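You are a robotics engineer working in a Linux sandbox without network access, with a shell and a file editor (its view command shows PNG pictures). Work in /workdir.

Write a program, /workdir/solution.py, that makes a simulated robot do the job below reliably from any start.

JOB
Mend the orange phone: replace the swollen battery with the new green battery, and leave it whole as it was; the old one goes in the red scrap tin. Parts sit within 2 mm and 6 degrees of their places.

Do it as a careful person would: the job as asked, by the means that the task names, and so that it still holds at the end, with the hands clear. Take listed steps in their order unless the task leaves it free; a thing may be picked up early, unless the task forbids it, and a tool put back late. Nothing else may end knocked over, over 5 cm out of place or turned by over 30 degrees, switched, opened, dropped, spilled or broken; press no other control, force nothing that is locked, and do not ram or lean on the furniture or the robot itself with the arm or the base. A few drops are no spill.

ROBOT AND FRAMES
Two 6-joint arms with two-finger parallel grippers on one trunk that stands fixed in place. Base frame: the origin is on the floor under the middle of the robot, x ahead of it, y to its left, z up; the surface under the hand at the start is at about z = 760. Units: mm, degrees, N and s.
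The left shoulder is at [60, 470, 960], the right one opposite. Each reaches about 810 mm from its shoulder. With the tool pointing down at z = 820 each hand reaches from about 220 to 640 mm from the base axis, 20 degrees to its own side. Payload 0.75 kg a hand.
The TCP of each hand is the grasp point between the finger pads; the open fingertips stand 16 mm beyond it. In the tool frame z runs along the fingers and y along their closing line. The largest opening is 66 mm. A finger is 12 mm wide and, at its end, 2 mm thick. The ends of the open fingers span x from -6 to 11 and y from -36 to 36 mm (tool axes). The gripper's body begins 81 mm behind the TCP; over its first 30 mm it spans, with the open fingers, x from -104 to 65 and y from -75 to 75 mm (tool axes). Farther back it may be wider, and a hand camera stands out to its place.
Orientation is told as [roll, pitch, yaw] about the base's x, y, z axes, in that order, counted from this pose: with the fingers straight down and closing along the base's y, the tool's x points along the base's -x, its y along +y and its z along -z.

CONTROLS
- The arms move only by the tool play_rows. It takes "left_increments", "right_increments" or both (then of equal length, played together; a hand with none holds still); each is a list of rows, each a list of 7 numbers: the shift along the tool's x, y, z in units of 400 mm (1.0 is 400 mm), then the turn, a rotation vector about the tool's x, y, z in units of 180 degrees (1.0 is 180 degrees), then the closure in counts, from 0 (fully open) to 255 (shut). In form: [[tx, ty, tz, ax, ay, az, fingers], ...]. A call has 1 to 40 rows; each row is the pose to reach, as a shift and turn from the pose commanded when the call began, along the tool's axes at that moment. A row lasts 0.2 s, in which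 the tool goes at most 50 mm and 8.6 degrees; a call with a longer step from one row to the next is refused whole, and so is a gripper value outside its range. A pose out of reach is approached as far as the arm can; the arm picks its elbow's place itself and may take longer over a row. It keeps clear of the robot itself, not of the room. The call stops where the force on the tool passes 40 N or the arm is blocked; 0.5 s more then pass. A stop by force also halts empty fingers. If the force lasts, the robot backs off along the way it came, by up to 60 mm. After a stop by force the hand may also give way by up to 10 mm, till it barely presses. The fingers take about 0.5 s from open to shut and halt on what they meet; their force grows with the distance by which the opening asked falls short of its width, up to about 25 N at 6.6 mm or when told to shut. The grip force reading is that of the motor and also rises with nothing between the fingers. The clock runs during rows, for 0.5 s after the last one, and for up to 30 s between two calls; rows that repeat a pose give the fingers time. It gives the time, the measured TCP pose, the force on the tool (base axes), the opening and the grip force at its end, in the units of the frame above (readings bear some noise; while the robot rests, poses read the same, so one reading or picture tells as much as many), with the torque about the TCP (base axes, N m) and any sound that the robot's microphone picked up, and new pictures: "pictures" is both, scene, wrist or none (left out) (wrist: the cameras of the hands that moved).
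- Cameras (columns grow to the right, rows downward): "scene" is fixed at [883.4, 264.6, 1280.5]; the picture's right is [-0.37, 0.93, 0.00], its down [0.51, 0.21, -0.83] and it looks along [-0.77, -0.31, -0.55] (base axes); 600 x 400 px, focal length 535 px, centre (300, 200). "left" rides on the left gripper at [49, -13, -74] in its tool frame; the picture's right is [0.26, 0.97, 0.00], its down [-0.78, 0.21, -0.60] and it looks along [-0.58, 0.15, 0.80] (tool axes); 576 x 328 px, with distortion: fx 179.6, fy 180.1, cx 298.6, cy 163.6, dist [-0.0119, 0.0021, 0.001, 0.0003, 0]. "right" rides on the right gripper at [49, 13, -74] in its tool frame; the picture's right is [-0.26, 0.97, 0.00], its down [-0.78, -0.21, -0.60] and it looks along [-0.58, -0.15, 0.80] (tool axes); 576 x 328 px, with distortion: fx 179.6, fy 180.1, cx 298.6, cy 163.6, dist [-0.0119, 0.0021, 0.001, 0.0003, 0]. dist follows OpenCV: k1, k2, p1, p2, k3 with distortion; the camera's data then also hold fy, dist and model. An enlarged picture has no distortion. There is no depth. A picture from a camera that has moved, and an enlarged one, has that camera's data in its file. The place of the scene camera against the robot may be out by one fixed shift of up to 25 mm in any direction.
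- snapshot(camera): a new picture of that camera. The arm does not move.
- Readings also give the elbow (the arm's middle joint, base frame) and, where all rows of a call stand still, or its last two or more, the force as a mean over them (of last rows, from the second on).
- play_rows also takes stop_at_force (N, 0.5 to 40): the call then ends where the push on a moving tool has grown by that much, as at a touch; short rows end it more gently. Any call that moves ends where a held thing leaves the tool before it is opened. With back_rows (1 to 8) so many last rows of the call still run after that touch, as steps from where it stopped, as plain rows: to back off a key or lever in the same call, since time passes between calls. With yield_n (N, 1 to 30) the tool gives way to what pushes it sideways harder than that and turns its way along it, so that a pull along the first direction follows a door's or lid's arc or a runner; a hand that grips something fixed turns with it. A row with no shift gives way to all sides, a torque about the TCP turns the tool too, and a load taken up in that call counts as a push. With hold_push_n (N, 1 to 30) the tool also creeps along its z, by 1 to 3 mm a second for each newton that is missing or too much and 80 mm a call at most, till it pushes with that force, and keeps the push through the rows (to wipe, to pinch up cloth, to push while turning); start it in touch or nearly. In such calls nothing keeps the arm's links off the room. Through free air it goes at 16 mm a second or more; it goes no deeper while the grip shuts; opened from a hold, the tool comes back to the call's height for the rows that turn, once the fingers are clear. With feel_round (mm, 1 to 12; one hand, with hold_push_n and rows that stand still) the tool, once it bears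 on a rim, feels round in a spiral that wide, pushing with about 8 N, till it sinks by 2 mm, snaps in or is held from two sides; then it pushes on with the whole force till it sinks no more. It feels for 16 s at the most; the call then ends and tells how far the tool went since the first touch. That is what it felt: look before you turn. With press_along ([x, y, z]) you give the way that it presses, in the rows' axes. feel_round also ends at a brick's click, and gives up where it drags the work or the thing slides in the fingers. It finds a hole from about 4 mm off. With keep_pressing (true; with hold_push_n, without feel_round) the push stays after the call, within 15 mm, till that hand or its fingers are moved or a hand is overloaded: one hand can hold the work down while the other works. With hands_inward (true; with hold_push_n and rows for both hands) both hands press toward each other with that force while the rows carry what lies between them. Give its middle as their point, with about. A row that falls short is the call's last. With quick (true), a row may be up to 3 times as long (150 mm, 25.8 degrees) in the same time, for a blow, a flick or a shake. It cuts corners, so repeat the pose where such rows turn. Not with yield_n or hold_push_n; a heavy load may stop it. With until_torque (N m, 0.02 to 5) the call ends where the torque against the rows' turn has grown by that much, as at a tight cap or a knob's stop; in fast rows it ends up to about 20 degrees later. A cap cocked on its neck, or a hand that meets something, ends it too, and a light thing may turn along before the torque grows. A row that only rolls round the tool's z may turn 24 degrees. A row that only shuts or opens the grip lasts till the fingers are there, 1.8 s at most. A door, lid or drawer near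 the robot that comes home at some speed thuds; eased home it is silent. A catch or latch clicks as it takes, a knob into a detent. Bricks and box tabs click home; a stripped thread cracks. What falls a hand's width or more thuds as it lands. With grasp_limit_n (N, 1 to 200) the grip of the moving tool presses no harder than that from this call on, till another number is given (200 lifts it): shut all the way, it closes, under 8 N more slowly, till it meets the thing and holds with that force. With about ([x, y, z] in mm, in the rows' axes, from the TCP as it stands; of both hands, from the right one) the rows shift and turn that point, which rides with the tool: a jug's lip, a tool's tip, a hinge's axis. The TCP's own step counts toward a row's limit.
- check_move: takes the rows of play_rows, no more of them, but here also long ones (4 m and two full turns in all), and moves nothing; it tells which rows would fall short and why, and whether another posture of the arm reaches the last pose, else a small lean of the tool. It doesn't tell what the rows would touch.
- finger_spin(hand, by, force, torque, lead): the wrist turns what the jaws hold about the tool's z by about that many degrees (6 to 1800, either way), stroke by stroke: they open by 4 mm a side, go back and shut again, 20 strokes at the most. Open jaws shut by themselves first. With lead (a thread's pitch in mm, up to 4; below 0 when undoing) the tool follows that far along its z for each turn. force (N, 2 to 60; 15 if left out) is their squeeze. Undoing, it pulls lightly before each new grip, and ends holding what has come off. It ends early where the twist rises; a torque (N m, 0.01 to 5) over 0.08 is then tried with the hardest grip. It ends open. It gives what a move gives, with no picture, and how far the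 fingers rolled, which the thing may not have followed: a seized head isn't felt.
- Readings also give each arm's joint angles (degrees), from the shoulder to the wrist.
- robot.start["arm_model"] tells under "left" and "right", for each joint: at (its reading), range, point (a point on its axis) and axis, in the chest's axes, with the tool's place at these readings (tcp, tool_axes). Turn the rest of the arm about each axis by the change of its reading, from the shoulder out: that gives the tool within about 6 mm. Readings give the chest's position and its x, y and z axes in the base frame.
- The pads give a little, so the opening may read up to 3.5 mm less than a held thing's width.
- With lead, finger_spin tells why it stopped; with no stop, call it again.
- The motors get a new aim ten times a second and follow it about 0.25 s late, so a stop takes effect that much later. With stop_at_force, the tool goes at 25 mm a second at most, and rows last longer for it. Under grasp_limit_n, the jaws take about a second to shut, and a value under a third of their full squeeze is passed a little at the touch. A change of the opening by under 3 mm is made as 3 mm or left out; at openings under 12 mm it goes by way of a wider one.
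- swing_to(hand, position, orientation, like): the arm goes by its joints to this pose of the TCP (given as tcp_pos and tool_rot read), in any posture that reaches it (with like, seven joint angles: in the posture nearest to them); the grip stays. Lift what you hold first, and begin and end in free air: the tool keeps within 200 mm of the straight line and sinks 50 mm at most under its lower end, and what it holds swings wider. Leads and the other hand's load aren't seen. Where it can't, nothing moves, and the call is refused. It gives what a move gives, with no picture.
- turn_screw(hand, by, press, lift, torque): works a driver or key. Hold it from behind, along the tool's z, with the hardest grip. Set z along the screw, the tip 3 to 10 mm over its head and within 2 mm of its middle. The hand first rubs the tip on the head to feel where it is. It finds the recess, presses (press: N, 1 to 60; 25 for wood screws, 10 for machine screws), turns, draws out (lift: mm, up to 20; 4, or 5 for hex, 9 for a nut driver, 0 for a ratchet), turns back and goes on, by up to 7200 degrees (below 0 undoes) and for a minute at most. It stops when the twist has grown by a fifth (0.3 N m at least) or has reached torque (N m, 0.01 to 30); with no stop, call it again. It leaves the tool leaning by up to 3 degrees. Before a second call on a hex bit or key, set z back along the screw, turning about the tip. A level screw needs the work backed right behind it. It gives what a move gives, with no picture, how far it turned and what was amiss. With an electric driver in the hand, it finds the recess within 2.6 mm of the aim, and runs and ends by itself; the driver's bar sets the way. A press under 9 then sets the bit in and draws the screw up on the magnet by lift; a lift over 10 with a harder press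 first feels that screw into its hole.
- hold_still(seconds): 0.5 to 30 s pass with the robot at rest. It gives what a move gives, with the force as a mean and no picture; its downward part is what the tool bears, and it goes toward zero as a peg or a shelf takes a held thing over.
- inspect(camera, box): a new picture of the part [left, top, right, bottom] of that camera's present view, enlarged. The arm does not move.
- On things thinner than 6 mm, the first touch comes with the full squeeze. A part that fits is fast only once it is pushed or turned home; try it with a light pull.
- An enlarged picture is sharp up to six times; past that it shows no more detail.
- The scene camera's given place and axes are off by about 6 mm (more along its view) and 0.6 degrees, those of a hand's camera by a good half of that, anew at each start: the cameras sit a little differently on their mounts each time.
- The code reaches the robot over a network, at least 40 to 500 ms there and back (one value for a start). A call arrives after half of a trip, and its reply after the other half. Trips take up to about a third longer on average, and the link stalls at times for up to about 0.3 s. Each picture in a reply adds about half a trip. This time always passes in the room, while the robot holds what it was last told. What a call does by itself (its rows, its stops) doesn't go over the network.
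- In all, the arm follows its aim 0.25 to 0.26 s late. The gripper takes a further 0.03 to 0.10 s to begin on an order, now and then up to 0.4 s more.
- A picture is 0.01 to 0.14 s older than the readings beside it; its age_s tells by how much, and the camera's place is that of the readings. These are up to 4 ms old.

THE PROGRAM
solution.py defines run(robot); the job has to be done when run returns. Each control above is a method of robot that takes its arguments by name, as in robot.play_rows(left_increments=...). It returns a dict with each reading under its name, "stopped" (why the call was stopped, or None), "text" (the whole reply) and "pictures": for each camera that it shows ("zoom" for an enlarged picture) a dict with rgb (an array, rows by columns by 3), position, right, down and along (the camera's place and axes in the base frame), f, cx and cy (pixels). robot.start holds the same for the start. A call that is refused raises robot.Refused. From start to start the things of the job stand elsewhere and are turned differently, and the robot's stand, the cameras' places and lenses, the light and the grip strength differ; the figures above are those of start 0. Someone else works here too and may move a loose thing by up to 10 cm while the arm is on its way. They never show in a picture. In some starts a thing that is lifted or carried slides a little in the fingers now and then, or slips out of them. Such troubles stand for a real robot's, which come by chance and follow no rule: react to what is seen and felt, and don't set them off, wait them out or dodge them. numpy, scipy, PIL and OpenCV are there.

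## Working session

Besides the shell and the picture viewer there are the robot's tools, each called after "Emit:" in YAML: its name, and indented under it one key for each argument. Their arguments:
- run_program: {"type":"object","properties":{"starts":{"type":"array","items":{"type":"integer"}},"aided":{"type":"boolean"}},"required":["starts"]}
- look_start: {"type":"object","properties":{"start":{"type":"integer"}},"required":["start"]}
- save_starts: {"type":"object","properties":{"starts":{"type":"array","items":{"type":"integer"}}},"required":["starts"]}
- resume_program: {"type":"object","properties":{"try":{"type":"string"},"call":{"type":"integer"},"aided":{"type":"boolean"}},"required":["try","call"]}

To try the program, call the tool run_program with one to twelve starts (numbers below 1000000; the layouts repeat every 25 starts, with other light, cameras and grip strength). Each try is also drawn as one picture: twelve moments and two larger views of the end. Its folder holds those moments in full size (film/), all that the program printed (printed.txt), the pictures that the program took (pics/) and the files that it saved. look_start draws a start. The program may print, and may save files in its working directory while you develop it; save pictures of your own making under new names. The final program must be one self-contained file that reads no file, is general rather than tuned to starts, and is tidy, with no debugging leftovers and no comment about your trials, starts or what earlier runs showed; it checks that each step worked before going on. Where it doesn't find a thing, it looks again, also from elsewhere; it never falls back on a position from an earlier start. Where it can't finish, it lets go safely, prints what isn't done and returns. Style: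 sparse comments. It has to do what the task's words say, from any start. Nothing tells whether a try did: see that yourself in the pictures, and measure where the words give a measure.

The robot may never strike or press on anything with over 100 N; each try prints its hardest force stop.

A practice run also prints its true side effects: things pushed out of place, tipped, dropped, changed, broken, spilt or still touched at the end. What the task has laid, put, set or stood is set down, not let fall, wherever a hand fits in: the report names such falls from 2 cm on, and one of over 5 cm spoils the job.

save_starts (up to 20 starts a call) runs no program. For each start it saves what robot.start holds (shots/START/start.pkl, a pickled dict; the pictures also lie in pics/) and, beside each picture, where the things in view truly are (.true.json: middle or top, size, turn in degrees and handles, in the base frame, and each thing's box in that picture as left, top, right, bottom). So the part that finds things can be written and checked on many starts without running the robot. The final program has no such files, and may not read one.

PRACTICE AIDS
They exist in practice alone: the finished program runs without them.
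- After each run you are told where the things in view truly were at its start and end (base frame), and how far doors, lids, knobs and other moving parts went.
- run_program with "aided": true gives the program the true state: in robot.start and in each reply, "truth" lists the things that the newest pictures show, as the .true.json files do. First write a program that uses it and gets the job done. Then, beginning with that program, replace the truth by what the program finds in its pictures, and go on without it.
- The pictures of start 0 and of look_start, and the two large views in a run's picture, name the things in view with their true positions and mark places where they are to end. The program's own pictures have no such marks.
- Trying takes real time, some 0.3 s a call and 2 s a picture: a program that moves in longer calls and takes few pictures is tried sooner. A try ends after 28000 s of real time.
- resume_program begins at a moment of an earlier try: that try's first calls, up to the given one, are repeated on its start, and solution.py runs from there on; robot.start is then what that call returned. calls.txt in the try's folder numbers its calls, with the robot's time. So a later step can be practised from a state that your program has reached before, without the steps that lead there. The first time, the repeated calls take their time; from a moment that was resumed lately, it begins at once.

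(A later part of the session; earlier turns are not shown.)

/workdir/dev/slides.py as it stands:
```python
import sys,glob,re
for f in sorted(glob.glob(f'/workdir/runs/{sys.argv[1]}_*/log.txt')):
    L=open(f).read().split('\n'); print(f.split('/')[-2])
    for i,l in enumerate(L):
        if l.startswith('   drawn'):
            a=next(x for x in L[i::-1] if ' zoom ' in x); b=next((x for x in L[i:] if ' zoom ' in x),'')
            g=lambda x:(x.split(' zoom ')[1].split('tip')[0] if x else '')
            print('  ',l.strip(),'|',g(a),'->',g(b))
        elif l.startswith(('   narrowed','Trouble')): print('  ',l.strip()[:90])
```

Emit:
run_program:
  starts: [142,143,144,145]
  aided: true

```text
start 142: the program ran to its end; ended at 724 s after 481 calls; force stops 0; side effects: none; picture: runs/058_start142/film.png
truly, at the start (base frame, mm): orange phone middle [372.0, 79.0, 767.0], turned -100.0 degrees; new green battery middle [433.0, -54.0, 779.0], turned -62.0 degrees; orange battery door middle [357.0, 82.0, 772.0], turned -100.0 degrees; red scrap tin top [379.0, 195.0, 764.0], turned -78.0 degrees; battery rest middle [433.0, -54.0, 768.0], turned -62.0 degrees; red scrap tin middle [379.0, 195.0, 771.0], turned -78.0 degrees; flat screwdriver middle [612.0, -74.0, 765.0], turned 4.0 degrees; star screwdriver middle [612.0, -102.0, 765.0], turned 1.0 degrees; cross-head screwdriver middle [612.0, -130.0, 765.0], turned -2.0 degrees; plastic pry tool middle [610.0, -35.0, 762.0], turned 2.0 degrees
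truly, at the end (base frame, mm): orange phone middle [373.0, 80.0, 767.0], turned -100.0 degrees; orange battery door middle [358.0, 83.0, 772.0], turned -100.0 degrees; swollen battery middle [383.0, 192.0, 767.0], turned 162.0 degrees; red scrap tin top [379.0, 195.0, 764.0], turned -78.0 degrees; red scrap tin middle [379.0, 195.0, 771.0], turned -78.0 degrees; battery rest middle [433.0, -54.0, 768.0], turned -62.0 degrees; scrap tray middle [610.0, 210.0, 775.0], turned -87.0 degrees; scrap circuit board middle [610.0, 211.0, 765.0], turned -87.0 degrees; scrap circuit board middle [607.0, 267.0, 765.0], turned -87.0 degrees; cleaning brush middle [620.0, -195.0, 768.0], turned 0.0 degrees; scrap circuit board middle [613.0, 155.0, 765.0], turned -87.0 degrees; cross-head screwdriver middle [612.0, -130.0, 765.0], turned -2.0 degrees; black test lead plug middle [595.0, -474.0, 797.0], turned -90.0 degrees; star screwdriver middle [612.0, -102.0, 765.0], turned 1.0 degrees; small steel dish middle [650.0, -275.0, 774.0], turned -90.0 degrees; red test lead plug middle [595.0, -506.0, 797.0], turned -90.0 degrees
truly, parts that move: kitchen scale tare button slides from 0 (shut) to 2 (open) mm: -0 at the start, -0 to -0 on the way, -0 at the end; multimeter dial turns from 0 (shut) to 100 (open) degrees: 0 at the start, 0 to 0 on the way, 0 at the end
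Trouble: injected drop of the swollen battery
Trouble: injected drop of the new battery
Trouble: the fingers do not get to the new battery
Trouble: injected drop of the door
Done.

start 143: the program ran to its end; ended at 569 s after 410 calls; force stops 0; side effects: none; picture: runs/058_start143/film.png
truly, at the start (base frame, mm): orange phone middle [418.0, 41.0, 767.0], turned -95.0 degrees; new green battery middle [375.0, -51.0, 779.0], turned -112.0 degrees; orange battery door middle [403.0, 42.0, 772.0], turned -95.0 degrees; red scrap tin top [432.0, 188.0, 764.0], turned 138.0 degrees; battery rest middle [375.0, -51.0, 768.0], turned -112.0 degrees; flat screwdriver middle [612.0, -74.0, 765.0], turned 4.0 degrees; star screwdriver middle [612.0, -102.0, 765.0], turned 1.0 degrees; cross-head screwdriver middle [612.0, -130.0, 765.0], turned -2.0 degrees; red scrap tin middle [432.0, 188.0, 771.0], turned 138.0 degrees; plastic pry tool middle [610.0, -35.0, 762.0], turned 2.0 degrees; cleaning brush middle [620.0, -195.0, 768.0], turned 0.0 degrees; scrap circuit board middle [613.0, 155.0, 765.0], turned -87.0 degrees
truly, at the end (base frame, mm): orange phone middle [418.0, 40.0, 767.0], turned -95.0 degrees; orange battery door middle [403.0, 41.0, 772.0], turned -94.0 degrees; swollen battery middle [431.0, 190.0, 767.0], turned 139.0 degrees; red scrap tin top [434.0, 186.0, 764.0], turned 138.0 degrees; red scrap tin middle [434.0, 186.0, 771.0], turned 138.0 degrees; battery rest middle [375.0, -51.0, 768.0], turned -112.0 degrees; scrap circuit board middle [607.0, 267.0, 765.0], turned -87.0 degrees; scrap tray middle [610.0, 210.0, 775.0], turned -87.0 degrees; cleaning brush middle [620.0, -195.0, 768.0], turned 0.0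 degrees; scrap circuit board middle [610.0, 211.0, 765.0], turned -87.0 degrees; cross-head screwdriver middle [612.0, -130.0, 765.0], turned -2.0 degrees; black test lead plug middle [595.0, -474.0, 797.0], turned -90.0 degrees; star screwdriver middle [612.0, -102.0, 765.0], turned 1.0 degrees; scrap circuit board middle [613.0, 155.0, 765.0], turned -87.0 degrees; small steel dish middle [650.0, -275.0, 774.0], turned -90.0 degrees; red test lead plug middle [595.0, -506.0, 797.0], turned -90.0 degrees
truly, parts that move: kitchen scale tare button slides from 0 (shut) to 2 (open) mm: -0 at the start, -0 to -0 on the way, -0 at the end; multimeter dial turns from 0 (shut) to 100 (open) degrees: 0 at the start, 0 to 0 on the way, 0 at the end; camera module drawer slides from 0 (shut) to 100 (open) mm: 0 at the start, 0 to 0 on the way, 0 at the end; small display drawer slides from 0 (shut) to 100 (open) mm: 0 at the start, 0 to 0 on the way, 0 at the end
Trouble: injected drop of the swollen battery
Trouble: injected drop of the new battery
Trouble: injected drop of the door
Done.

start 144: the program ran to its end; ended at 804 s after 479 calls; force stops 0; side effects: none; picture: runs/058_start144/film.png
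truly, at the start (base frame, mm): orange phone middle [437.0, 65.0, 767.0], turned -109.0 degrees; new green battery middle [431.0, -64.0, 779.0], turned -97.0 degrees; orange battery door middle [423.0, 70.0, 772.0], turned -109.0 degrees; red scrap tin top [424.0, 198.0, 764.0], turned -81.0 degrees; red scrap tin middle [424.0, 198.0, 771.0], turned -81.0 degrees; battery rest middle [431.0, -64.0, 768.0], turned -97.0 degrees; scrap circuit board middle [607.0, 267.0, 765.0], turned -87.0 degrees; scrap tray middle [610.0, 210.0, 775.0], turned -87.0 degrees; scrap circuit board middle [610.0, 211.0, 765.0], turned -87.0 degrees; scrap circuit board middle [613.0, 155.0, 765.0], turned -87.0 degrees; cross-head screwdriver middle [612.0, -130.0, 765.0], turned -2.0 degrees; star screwdriver middle [612.0, -102.0, 765.0], turned 1.0 degrees; flat screwdriver middle [612.0, -74.0, 765.0], turned 4.0 degrees; cleaning brush middle [620.0, -195.0, 768.0], turned 0.0 degrees; plastic pry tool middle [610.0, -35.0, 762.0], turned 2.0 degrees; kitchen scale tare button middle [764.0, 145.0, 779.0], slid to -0.0 (shut 0.0, open 2.0)
truly, at the end (base frame, mm): orange phone middle [438.0, 63.0, 767.0], turned -109.0 degrees; orange battery door middle [424.0, 68.0, 772.0], turned -108.0 degrees; swollen battery middle [417.0, 203.0, 767.0], turned 128.0 degrees; red scrap tin top [421.0, 197.0, 764.0], turned -81.0 degrees; red scrap tin middle [421.0, 197.0, 771.0], turned -81.0 degrees; battery rest middle [431.0, -64.0, 768.0], turned -97.0 degrees; scrap circuit board middle [607.0, 267.0, 765.0], turned -87.0 degrees; scrap tray middle [610.0, 210.0, 775.0], turned -87.0 degrees; scrap circuit board middle [610.0, 211.0, 765.0], turned -87.0 degrees; cleaning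 brush middle [620.0, -195.0, 768.0], turned 0.0 degrees; cross-head screwdriver middle [612.0, -130.0, 765.0], turned -2.0 degrees; black test lead plug middle [595.0, -474.0, 797.0], turned -90.0 degrees; scrap circuit board middle [613.0, 155.0, 765.0], turned -87.0 degrees; star screwdriver middle [612.0, -102.0, 765.0], turned 1.0 degrees; small steel dish middle [650.0, -275.0, 774.0], turned -90.0 degrees; flat screwdriver middle [612.0, -74.0, 765.0], turned 4.0 degrees
truly, parts that move: kitchen scale tare button slides from 0 (shut) to 2 (open) mm: -0 at the start, -0 to -0 on the way, -0 at the end; multimeter dial turns from 0 (shut) to 100 (open) degrees: 0 at the start, 0 to 0 on the way, 0 at the end
Trouble: injected drop of the swollen battery
Trouble: injected drop of the new battery
Trouble: the fingers do not get to the new battery
Trouble: injected drop of the door
Done.

start 145: the program ran to its end; ended at 553 s after 414 calls; force stops 0; side effects: none; picture: runs/058_start145/film.png
truly, at the start (base frame, mm): orange phone middle [355.0, 20.0, 767.0], turned -85.0 degrees; new green battery middle [418.0, -71.0, 779.0], turned -119.0 degrees; orange battery door middle [340.0, 19.0, 772.0], turned -85.0 degrees; red scrap tin top [395.0, 124.0, 764.0], turned -169.0 degrees; red scrap tin middle [395.0, 124.0, 771.0], turned -169.0 degrees; battery rest middle [418.0, -71.0, 768.0], turned -119.0 degrees; star screwdriver middle [612.0, -102.0, 765.0], turned 1.0 degrees; cross-head screwdriver middle [612.0, -130.0, 765.0], turned -2.0 degrees; flat screwdriver middle [612.0, -74.0, 765.0], turned 4.0 degrees; scrap circuit board middle [613.0, 155.0, 765.0], turned -87.0 degrees; scrap tray middle [610.0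, 210.0, 775.0], turned -87.0 degrees; scrap circuit board middle [610.0, 211.0, 765.0], turned -87.0 degrees; cleaning brush middle [620.0, -195.0, 768.0], turned 0.0 degrees; plastic pry tool middle [610.0, -35.0, 762.0], turned 2.0 degrees; scrap circuit board middle [607.0, 267.0, 765.0], turned -87.0 degrees
truly, at the end (base frame, mm): orange phone middle [357.0, 20.0, 767.0], turned -85.0 degrees; orange battery door middle [341.0, 19.0, 772.0], turned -85.0 degrees; swollen battery middle [397.0, 128.0, 767.0], turned 101.0 degrees; red scrap tin top [396.0, 122.0, 764.0], turned -169.0 degrees; red scrap tin middle [396.0, 122.0, 771.0], turned -169.0 degrees; battery rest middle [418.0, -71.0, 768.0], turned -119.0 degrees; scrap tray middle [610.0, 210.0, 775.0], turned -87.0 degrees; scrap circuit board middle [610.0, 211.0, 765.0], turned -87.0 degrees; scrap circuit board middle [607.0, 267.0, 765.0], turned -87.0 degrees; scrap circuit board middle [613.0, 155.0, 765.0], turned -87.0 degrees; cleaning brush middle [620.0, -195.0, 768.0], turned 0.0 degrees; cross-head screwdriver middle [612.0, -130.0, 765.0], turned -2.0 degrees; black test lead plug middle [595.0, -474.0, 797.0], turned -90.0 degrees; small steel dish middle [650.0, -275.0, 774.0], turned -90.0 degrees; red test lead plug middle [595.0, -506.0, 797.0], turned -90.0 degrees; black test lead middle [660.0, -382.0, 765.0]
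truly, parts that move: kitchen scale tare button slides from 0 (shut) to 2 (open) mm: -0 at the start, -0 to -0 on the way, -0 at the end
Trouble: injected drop of the swollen battery
Trouble: injected drop of the new battery
Trouble: the fingers do not get to the new battery
Done.
```

```bash
cd /workdir && ls && cp -r src src_v058 2>/dev/null; python3 dev/slides.py 058 | head -80
```

```text
__pycache__
dev
final.sh
final_a.py
log.txt
mk.sh
pics
runs
shots
solution.py
src
src_v037
src_v042
src_v043
src_v045
src_v046
src_v052
src_v056
start0
058_start142
   Trouble: injected drop of the swollen battery
   Trouble: injected drop of the new battery
   narrowed 40.8
   narrowed 35.6
   narrowed 35.6
   narrowed 35.6
   Trouble: the fingers do not get to the new battery
   Trouble: injected drop of the door
   drawn -12 [-0.4 -0.3 14.1] | door at [368. -4.1 756.8 0.3 1. -91.6]  -> door at [376.6 0. 757.1 0.4 1.1 -90.9] 
058_start143
   Trouble: injected drop of the swollen battery
   Trouble: injected drop of the new battery
   drawn 20 [-3. 1.6 12.2] | new at [372.9 96.8 759.4 2.6 -0.5 -91.3]  -> new at [390.8 89.7 758.8 3.2 -0.4 -91.5] 
   Trouble: injected drop of the door
   drawn -12 [-3.9 3.6 8.4] | door at [378.6 78.5 760.7 0.5 -0.2 -91. ]  -> door at [388.2 74.5 759.9 1. 0.3 -90.9] 
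058_start144
   Trouble: injected drop of the swollen battery
   Trouble: injected drop of the new battery
   drawn 12 [-2.5 3.4 6.3] | new at [372.9 32.8 756.5 1.1 -0.8 -90.3]  -> new at [373.8 32.5 756.4 1.1 -0.8 -90.3] 
   narrowed 40.7
   narrowed 35.6
   narrowed 35.9
   narrowed 35.9
   Trouble: the fingers do not get to the new battery
   Trouble: injected drop of the door
   drawn -20 [-4.5 3.8 9.1] | door at [385.6 21.5 759.5 0.4 0. -90.2]  -> door at [401.7 17.4 759.3 0.8 -0. -89.3] 
058_start145
   Trouble: injected drop of the swollen battery
   Trouble: injected drop of the new battery
   narrowed 40.0
   narrowed 36.0
   narrowed 36.0
   narrowed 36.0
   Trouble: the fingers do not get to the new battery
```

```bash
cd /workdir && cat final.sh mk.sh && wc -l src/*.py
```

```text
cat src/geo.py src/see.py src/arm.py src/bench.py src/plan.py src/job.py | grep -v '#DEV$' | python3 -c "
import sys,re
t=sys.stdin.read()
t=re.sub(r'\n{4,}','\n\n\n',t)
t=re.sub(r'([^\n])\n\n(class |def |[A-Z_]+ = )',r'\1\n\n\n\2',t) if 0 else t
open('solution.py','w').write(t)"
python3 -m py_compile solution.py && python3 dev/names.py solution.py; wc solution.py
cat src/geo.py src/see.py src/arm.py src/bench.py src/plan.py src/dev.py src/job.py $(for a in "$@"; do echo src/$a.py; done) > solution.py
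python3 -m py_compile solution.py
  302 src/arm.py
  100 src/bench.py
  122 src/dev.py
   87 src/geo.py
  503 src/job.py
  184 src/plan.py
  299 src/see.py
   66 src/x1.py
   36 src/x10.py
   42 src/x11.py
   32 src/x2.py
   44 src/x3.py
   33 src/x4.py
   29 src/x5.py
   20 src/x6.py
   11 src/x7.py
   34 src/x8.py
   13 src/x9.py
   45 src/xh.py
 2002 total
```

```bash
cd /workdir && sh final.sh && sed -n 1,400p solution.py
```

```text
undefined []
unused ['_', '__init__', 'run']
attrs never read []
attrs unknown []
 1444  8311 64486 solution.py
"""Replaces the swollen battery of the orange phone.

Lengths are in mm and angles in degrees. A thing's frame lies at the middle of its underside,
x toward the lens or the contacts; the door's frame is the phone's, raised to the deck.
"""
import contextlib
import math

import cv2
import numpy as np
from scipy.spatial.transform import Rotation


class Trouble(Exception):
    pass


def frame(R=np.eye(3), p=(0, 0, 0)):
    T = np.eye(4)
    T[:3, :3], T[:3, 3] = R, p
    return T


def pose(x=0, y=0, z=0, roll=0, pitch=0, yaw=0):
    return frame(Rotation.from_euler('xyz', (roll, pitch, yaw), degrees=True).as_matrix(), (x, y, z))


def inv(T):
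    return frame(T[:3, :3].T, -T[:3, :3].T @ T[:3, 3])


def apply(T, P):
    return np.asarray(P, float) @ T[:3, :3].T + T[:3, 3]


def delta(x):
    return frame(Rotation.from_rotvec(x[3:], degrees=True).as_matrix(), x[:3])


def undelta(T):
    return np.r_[T[:3, 3], Rotation.from_matrix(T[:3, :3]).as_rotvec(degrees=True)]


def error(A, B):
    """Shift and turn from B to A, in the axes that both are given in."""
    return np.r_[A[:3, 3] - B[:3, 3], Rotation.from_matrix(A[:3, :3] @ B[:3, :3].T).as_rotvec(degrees=True)]


def upright(axes):
    U, _, V = np.linalg.svd(np.array(axes, float).T)
    return U @ V


def heading(T):
    return np.degrees(np.arctan2(T[1, 0], T[0, 0]))


def lean_of(T):
    return np.degrees(np.arccos(np.clip(T[2, 2], -1, 1)))


def level(T):
    return pose(*T[:3, 3], yaw=heading(T))


def raised(T, dz):
    return frame(p=(0, 0, dz)) @ T


def moved(A, B, by=22, turn=15):
    return np.linalg.norm((A - B)[:2, 3]) > by or abs((heading(A) - heading(B) + 180) % 360 - 180) > turn


def lattice(*axes):
    return np.stack(np.meshgrid(*axes, indexing='ij'), -1).reshape(-1, len(axes)).astype(float)


BENCH = 760
UP = np.array([0, 0, 1.0])
DOWN = frame(np.diag([-1.0, 1.0, -1.0]))
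TIP = frame(p=(4.5, 0, 16))


def tips(x=0, y=0, z=0, pitch=0, yaw=0):
    """A pose of the fingertips; a positive pitch leans the hand away from its camera."""
    return pose(x, y, z, 0, pitch, yaw) @ DOWN


ORANGE, RED, GREEN, GREY, DARK = range(5)
CELL = 2.0


def rise(x, low, high):
    return np.clip((x - low) / (high - low), 0, 1)


def sample(image, uv, outside=None):
    flat = uv.reshape(len(uv), -1, 2).astype(np.float32)
    border = dict(borderMode=cv2.BORDER_REPLICATE) if outside is None else dict(borderValue=outside)
    return cv2.remap(image, flat, None, cv2.INTER_LINEAR, **border).reshape(uv.shape[:-1] + image.shape[2:])


class Picture:
    """For each colour, a picture holds how likely a pixel has it and a shade that falls at its edges."""

    def __init__(s, data):
        s.data = data
        s.rgb = data['rgb'].astype(np.float32)
        s.place = frame(upright([data['right'], data['down'], data['along']]), data['position'])
        s.hidden = np.zeros(s.rgb.shape[:2], np.float32)
        r, g, b = cv2.split(cv2.GaussianBlur(s.rgb, (0, 0), 0.8))
        total = r + g + b + 30
        redness, yellowness = (r - g) / total, (g - b) / total
        warm = rise(redness - 0.45 * yellowness, 0.055, 0.085)
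        hue = rise(yellowness / np.maximum(redness, 0.01), 0.2, 0.35)
        light = total / total[total > total.mean()].mean()
        lit, bright = rise(light, 0.25, 0.4), rise(light, 0.35, 0.65)
        s.likely = [warm * hue * lit, warm * (1 - hue), rise(-redness, 0.01, 0.04) * lit,
                    bright * rise(np.abs(redness) + yellowness, 0.11, 0.07), 1 - bright]
        around = cv2.GaussianBlur(total, (0, 0), 4) + 30
        shade = 6 * (r - g) / around
        s.paleness = np.log((b + 15) / (np.maximum(r, g) + 15))
        s.shades = [shade, shade - 3 * (g - b) / around, -shade, 10 * (b - 0.55 * r) / around, -np.sqrt(total / 100)]

    def pixels(s, P):
        d = s.data
        C = apply(inv(s.place), P)
        x, y = (C[..., i] / np.maximum(C[..., 2], 1) for i in (0, 1))
        if 'dist' in d:
            k1, k2, p1, p2, k3 = d['dist']
            r = np.minimum(x * x + y * y, 5)
            x, y = x * k + 2 * p1 * x * y + p2 * (r + 2 * x * x), y * k + p1 * (r + 2 * y * y) + 2 * p2 * x * y
        return np.stack([d['cx'] - 0.5 + d['f'] * x, d['cy'] - 0.5 + d.get('fy', d['f']) * y], -1)

    def hide(s, P):
        """Marks what lies behind the convex body with these corners."""
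        hull = cv2.convexHull(np.clip(s.pixels(P), -5000, 5000).astype(np.int32))
        cv2.fillConvexPoly(s.hidden, hull, 1)

    def shows(s, uv):
        return sample(s.hidden, uv, outside=1) < 0.01


def outline(u0, u1, half, r0=0.0, r1=0.0, step=1.5):
    """Points and outward normals round a rectangle with corner radii r0 at u0 and r1 at u1."""
    out = []
    for u, r, s in ((u0, r0, -1), (u1, r1, 1)):
        out += [(u, v, s, 0) for v in np.arange(-half + r + step / 2, half - r, step)]
        for t in (-1, 1):
            for a in np.arange(step / 2, r * np.pi / 2, step) / max(r, 1e-6):
                nu, nv = s * np.cos(a), t * np.sin(a)
                out.append((u - s * r + r * nu, t * (half - r) + r * nv, nu, nv))
    for t in (-1, 1):
        out += [(u, t * half, 0, t) for u in np.arange(u0 + r0 + step / 2, u1 - r1, step)]
    return np.array(out, float)


def walls(points, low, high, colour):
    """Edges of an upright wall: its foot where it faces the camera, its top where it doesn't."""
    u = points[:, 0]
    return np.c_[points, low + 0 * u, high + 0 * u, colour + 0 * u]


def prism(*parts):
    E = np.vstack(parts)

    def edges(eye):
        near = ((eye[:2] - E[:, :2]) * E[:, 2:4]).sum(1) > 0
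        N = np.c_[E[:, 2:4], np.zeros(len(E))]
        return np.c_[E[:, :2], np.where(near, E[:, 4], E[:, 5])], N, np.cross(N, (0, 0, 1.0)), E[:, 6].astype(int)
    return edges


def finger_edges(opening):
    P, N, D = [], [], []
    for s in (-1, 1):
        y = s * opening / 2
        for start, along, normal in (((5, y, 0), (-10, 0, 0), (0, 0, 1)),
                                     ((-5, y, 0), (-3.7, s * 0.95, -12), (-1, 0, 0.3)),
                                     ((5, y + s * 1.7, 0), (2.44, s * 5.2, -12), (0, s, 0.65))):
            P.append(start + np.linspace(0.12, 0.88, 16)[:, None] * along)
            N.append(np.tile(normal, (16, 1)))
            D.append(np.tile(along, (16, 1)) / 12)
    return lambda eye: (np.vstack(P), np.vstack(N).astype(float), np.vstack(D), np.full(96, DARK))


def finger_corners(opening, side, depths=(0, 75)):
    return np.array([(x, side * (opening / 2 + y), 0.5 - d) for d in depths
                     for x in (-5.5 - 0.31 * d, 5.5 + 0.2 * d) for y in (0.08 * d - 0.5, 2.2 + 0.43 * d)])


def area(u0, u1, half, weight):
    P = lattice(np.arange(u0 + 0.5, u1), np.arange(0.5 - half, half))
    return np.c_[P, np.full(len(P), weight / len(P))]


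def ring(u0, u1, half, weight):
    P = np.vstack([outline(u0 - d, u1 + d, half + d, step=1)[:, :2] for d in range(3, 10)])
    return np.c_[P, np.full(len(P), -weight / len(P))]


def patch(u0, u1, half, weight=1.0):
    """Weighted points that favour a colour inside a rectangle and its absence round it."""
    return np.vstack([area(u0, u1, half, weight), ring(u0, u1, half, weight)])


def between(u, low, high):
    return (u > low) & (u < high)


class Kind:
    """A thing's box, patches of colour and edges; if it looks the same turned about a middle, a spot may tell."""

    def __init__(s, u0, u1, half, top, patches=None, edges=None, middle=None, spot=None, face=None):
        s.low, s.high = np.array([u0, -half, 0.0]), np.array([u1, half, top])
        s.top = top
        s.corners = lattice(*zip(s.low - 0.7, s.high + 0.7))
        s.sole = lattice(np.linspace(u0, u1, 9), np.linspace(-half, half, 5), (0,))
        s.patches, s.edges, s.middle, s.spot, s.face = patches, edges, middle, spot, face or top

    def span(s, grip):
        """The size along the closing line of a grip."""
        return round(np.abs(grip[:3, 1]) @ (s.high - s.low))


def kinds():
    whole = outline(-56, 56, 24, 9, 9)
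    cap, door = outline(26.3, 56, 24, 0, 9), outline(-56, 25.8, 24, 9, 0)
    lens = walls(outline(39.4, 48.6, 4.6, 4.6, 4.6) * (1, 1, -1, -1), 14.1, 14.1, ORANGE)
    body, seam = whole[whole[:, 0] < 24], cap[:, 2] < 0
    label = outline(-26.5, 22.4, 17)
    sticker = walls(outline(-23.25, -14.85, 12.15) * (1, 1, -1, -1), 5.2, 5.2, GREEN)

    def skirt(points, top):
        return np.where(between(points[:, 0], -42, -18), top, top - 5)

    def battery(colour, spot, *marks):
        edges = prism(walls(label, np.where(label[:, 2] > 0, 5.2, 0), 5.2, colour), *marks)
        return Kind(-26.5, 26.5, 17, 5.2, {colour: patch(-26.5, 22.4, 17, 1.25)}, edges, -2, spot)

    return (
        Kind(-56, 56, 24, 14, {ORANGE: patch(-56, 56, 24)},
             prism(walls(whole, np.where(whole[:, 0] > 26, 6.5, skirt(whole, 14)), 14, ORANGE), lens), 0, (41, 47, 3)),
        Kind(-56, 56, 24, 14, {ORANGE: patch(26, 56, 24, 0.6), DARK: np.vstack([area(-54, -38, 22, 0.4), ring(-56, 56, 24, 0.4)])},
             prism(walls(cap[~seam], 6.5, 14, ORANGE), walls(cap[seam] * (1, 1, -1, -1), 14, 14, DARK), lens,
                   walls(body, 0, np.where(between(body[:, 0], -27, 7), 6.5, 9), DARK)), face=12),
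        Kind(-56, 25.8, 24, 5, {ORANGE: patch(-56, 25.8, 24)}, prism(walls(door, skirt(door, 5), 5, ORANGE)), -15, (-48, -42, 6)),
        battery(GREEN, (-23, -16, 10), sticker), battery(GREY, None),
        Kind(-55, 55, 45, 22, {RED: patch(-55, 55, 45)}, prism(walls(outline(-54.2, 54.2, 44.2, 7.5, 7.5, 2), 5, 22, RED)), 0, face=18),
        Kind(-40, 40, 30, 16))


SHUT, OPEN, DOOR, NEW, OLD, TIN, REST = kinds()


def search(pic, kind, near, reach):
    """Level poses whose patches suit the picture, with their scores: the best by another pose, then the best in reach."""
    span = np.arange(-reach - 80, reach + 80.1, CELL)
    P = near[:3, 3] + lattice(span, span, (kind.face,)).reshape(len(span), -1, 3)
    uv = pic.pixels(P)
    shown = pic.shows(uv)
    maps = {c: np.where(shown, sample(pic.likely[c], uv), 0.3).astype(np.float32) for c in kind.patches}
    away = np.hypot(*np.meshgrid(span, span))
    close, far = [], []
    for turn in range(-180, 180, 5) if kind.middle is None else range(-90, 90, 5):
        yaw = heading(near) + turn
        score = np.where(away > reach, -9, -away / 4000)
        for colour, points in kind.patches.items():
            kernel = np.zeros((91, 91), np.float32)
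            cells = np.round(points[:, :2] @ pose(yaw=yaw)[:2, :2].T / CELL + 45).astype(int)
            np.add.at(kernel, tuple(cells.T), points[:, 2])
            score += cv2.filter2D(maps[colour], -1, kernel)
        for found, part in [(far, score)] + [(close, np.where(away < 16, score, -9))] * (abs(turn) <= 10):
            found.append((part.max(), pose(*P.reshape(-1, 3)[part.argmax(), :2], near[2, 3], yaw=yaw)))
    best = [max(close, key=lambda f: f[0])]
    for score, T in sorted(far, key=lambda f: -f[0]):
        if len(best) < 5 and all(score > other or moved(T, kept, 15, 25) for other, kept in best):
            best.append((score, T))
    return best


def facing(pic, T, kind, like):
    """The pose or the same end for end: whichever has the pale spot in its place, else the one more like another."""
    def evidence(A):
        def paleness(points):
            return sample(pic.paleness, pic.pixels(apply(A, np.c_[points[:, :2], np.full(len(points), kind.top)]))).mean()

        likeness = 0.015 * A[:3, 0] @ like[:3, 0]
        if kind.spot is None:
            return likeness
        return likeness + paleness(area(*kind.spot, 1)) - paleness(outline(*np.add(kind.spot, (-3, 3, 3))))

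    return T if kind.middle is None else max(T, T @ pose(2 * kind.middle, yaw=180), key=evidence)


def normals(pic, T, P, N, D):
    uv = pic.pixels(apply(T, P))
    t = pic.pixels(apply(T, P + 0.05 * D)) - uv
    n = np.c_[t[:, 1], -t[:, 0]] / (np.linalg.norm(t, axis=1)[:, None] + 1e-9)
    return uv, n * np.sign(((pic.pixels(apply(T, P + 0.05 * N)) - uv) * n).sum(1))[:, None]


def shades_at(pic, colour, uv, blur=0):
    out = np.zeros(uv.shape[:-1])
    for c in np.unique(colour):
        shade = cv2.GaussianBlur(pic.shades[c], (0, 0), blur) if blur else pic.shades[c]
        out[colour == c] = sample(shade, uv[colour == c])
    return out


def best_shift(pic, T, edges, shifts, gap):
    """The pose shifted so that the strongest steps of colour fall on its edges."""
    P, N, D, colour = edges(apply(inv(T), pic.place[:3, 3]))
    n = gap * normals(pic, T, P, N, D)[1][:, None]
    uv = pic.pixels(apply(T, P[:, None] + shifts))
    step = shades_at(pic, colour, uv - n, gap / 2) - shades_at(pic, colour, uv + n, gap / 2)
    return T @ frame(p=shifts[(np.clip(step, -0.7, 0.7) * pic.shows(uv - n) * pic.shows(uv + n)).sum(0).argmax()])


def halfway(pic, uv, n):
    """How far along n the colour is half way from one side's to the other's."""
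    offset = np.zeros(len(uv))
    for _ in range(2):
        c = sample(pic.rgb, uv[:, None] + (offset[:, None] + np.arange(-3, 3.1, 0.5))[..., None] * n[:, None])
        inner, outer = c[:, :2].mean(1), c[:, -2:].mean(1)
        share = np.einsum('ijk,ik->ij', c[:, 2:-2] - outer[:, None], inner - outer) / (((inner - outer) ** 2).sum(1)[:, None] + 1)
        offset = np.clip(offset + (np.clip(share, -0.2, 1.2).mean(1) - 0.5) * 4.5, -2, 2)
    return offset


def fit(pic, T, edges, radii, sigma):
    """Draws a thing's edges onto those of the picture. Gives the pose and the share of edges found."""
    prior = T
    for radius in radii:
        P, N, D, colour = edges(apply(inv(T), pic.place[:3, 3]))
        uv, n = normals(pic, T, P, N, D)
        shown = pic.shows(uv + 2 * n) & pic.shows(uv - 2 * n)
        if shown.sum() < 30:
            return T, 0.0
        s = np.arange(-radius - 1, radius + 1.01, 0.5)
        line = uv[:, None] + s[None, :, None] * n[:, None]
        profile, clear = shades_at(pic, colour, line), pic.shows(line)
        step = (profile[:, :-4] - profile[:, 4:]) * clear[:, :-4] * clear[:, 4:]
        k = np.clip(step.argmax(1), 1, step.shape[1] - 2)
        a, b, c = (step[np.arange(len(k)), k + j] for j in (-1, 0, 1))
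        ok = shown & (b >= a) & (b >= c) & (b > 0.07)
        target = (uv * n).sum(1) + s[k + 2] + halfway(pic, uv + s[k + 2, None] * n, n)
        for turn in range(5):
            at = (pic.pixels(apply(T, P)) * n).sum(1)
            J = np.stack([(pic.pixels(apply(T @ delta(e * 0.01), P)) * n).sum(1) - at for e in np.eye(6)], 1) / 0.01
            scale = max(0.5, radius / (2 + 2 * turn))
            w = ok * np.clip(b / 0.25, 0, 1) / (1 + ((target - at) / scale) ** 2) ** 2
            hold = np.diag((4 * scale / np.asarray(sigma, float)) ** 2)
            T = T @ delta(np.linalg.solve(J.T @ (J * w[:, None]) + hold, J.T @ (w * (target - at)) + hold @ undelta(inv(T) @ prior)))
    return T, (ok & (np.abs(target - at) < 1.5)).sum() / shown.sum()


def track(pic, guesses, kind, turns):
    """Fits a thing that lies within a centimetre and about these angles of one of the guessed poses."""
    sigma, span = (50, 50, 50, *turns), np.arange(-10, 10.1)
    fits = []
    for T in guesses:
        fits.append(fit(pic, T, kind.edges, (10, 6, 3, 2), sigma))
        if fits[-1][1] < 0.9:
            shifted = best_shift(pic, T, kind.edges, lattice(span, span, (0,)), 4)
            fits.append(fit(pic, shifted, kind.edges, (8, 5, 3, 2), sigma))
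    best = max(fits, key=lambda result: result[1])
    return best


def find(pic, kind, near, reach, tilt=3):
    """The pose of a thing that lies within reach of another pose, or None."""
    found, sigma = [], (20, 20, 10, tilt, tilt, 10)
    for score, T in search(pic, kind, near, reach):
        if score > 0.25:
            T = facing(pic, fit(pic, T, kind.edges, (6, 4, 3), sigma)[0], kind, near)
            T, share = fit(pic, T, kind.edges, (4, 3), sigma)
            if share > 0.4 and score + share > 1.1:
                found.append((score + share, T))
    return max(found, key=lambda f: f[0])[1] if found else None

SAG = np.array([0, 0.5, 0.1, 0, 0, 0])
BAND = np.array([0.15, 1.0, 0.4, 0.15, 0.15, 0.12])
NEGLIGIBLE = np.array([0.04, 0.04, 0.08, 0.15, 0.12, 0.25])
STIFFNESS = np.array([1.3, 4.5, 3.7, 0.9, 2.6, 0.15])
SPARE = np.array([10, 4, 5, 10, 5, 12])
WIDE = 66
TOUCH = 6
BULGES = np.array([(-108, -15, -97), (-108, 15, -97), (50, 0, -75), (0, -55, -50), (0, 55, -50)])
STAND_FRONT, STAND_TOP = 215, 820


class Chain:
    """Kinematics of one arm's six joints, out to the fingertips."""

    def __init__(s, start, side):
        m = start['arm_model'][side]
        s.used = use = np.linalg.norm(m['axis'], axis=1) > 0.5
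        s.at, s.range = np.array(m['at'])[use], np.array(m['range'])[use]
```

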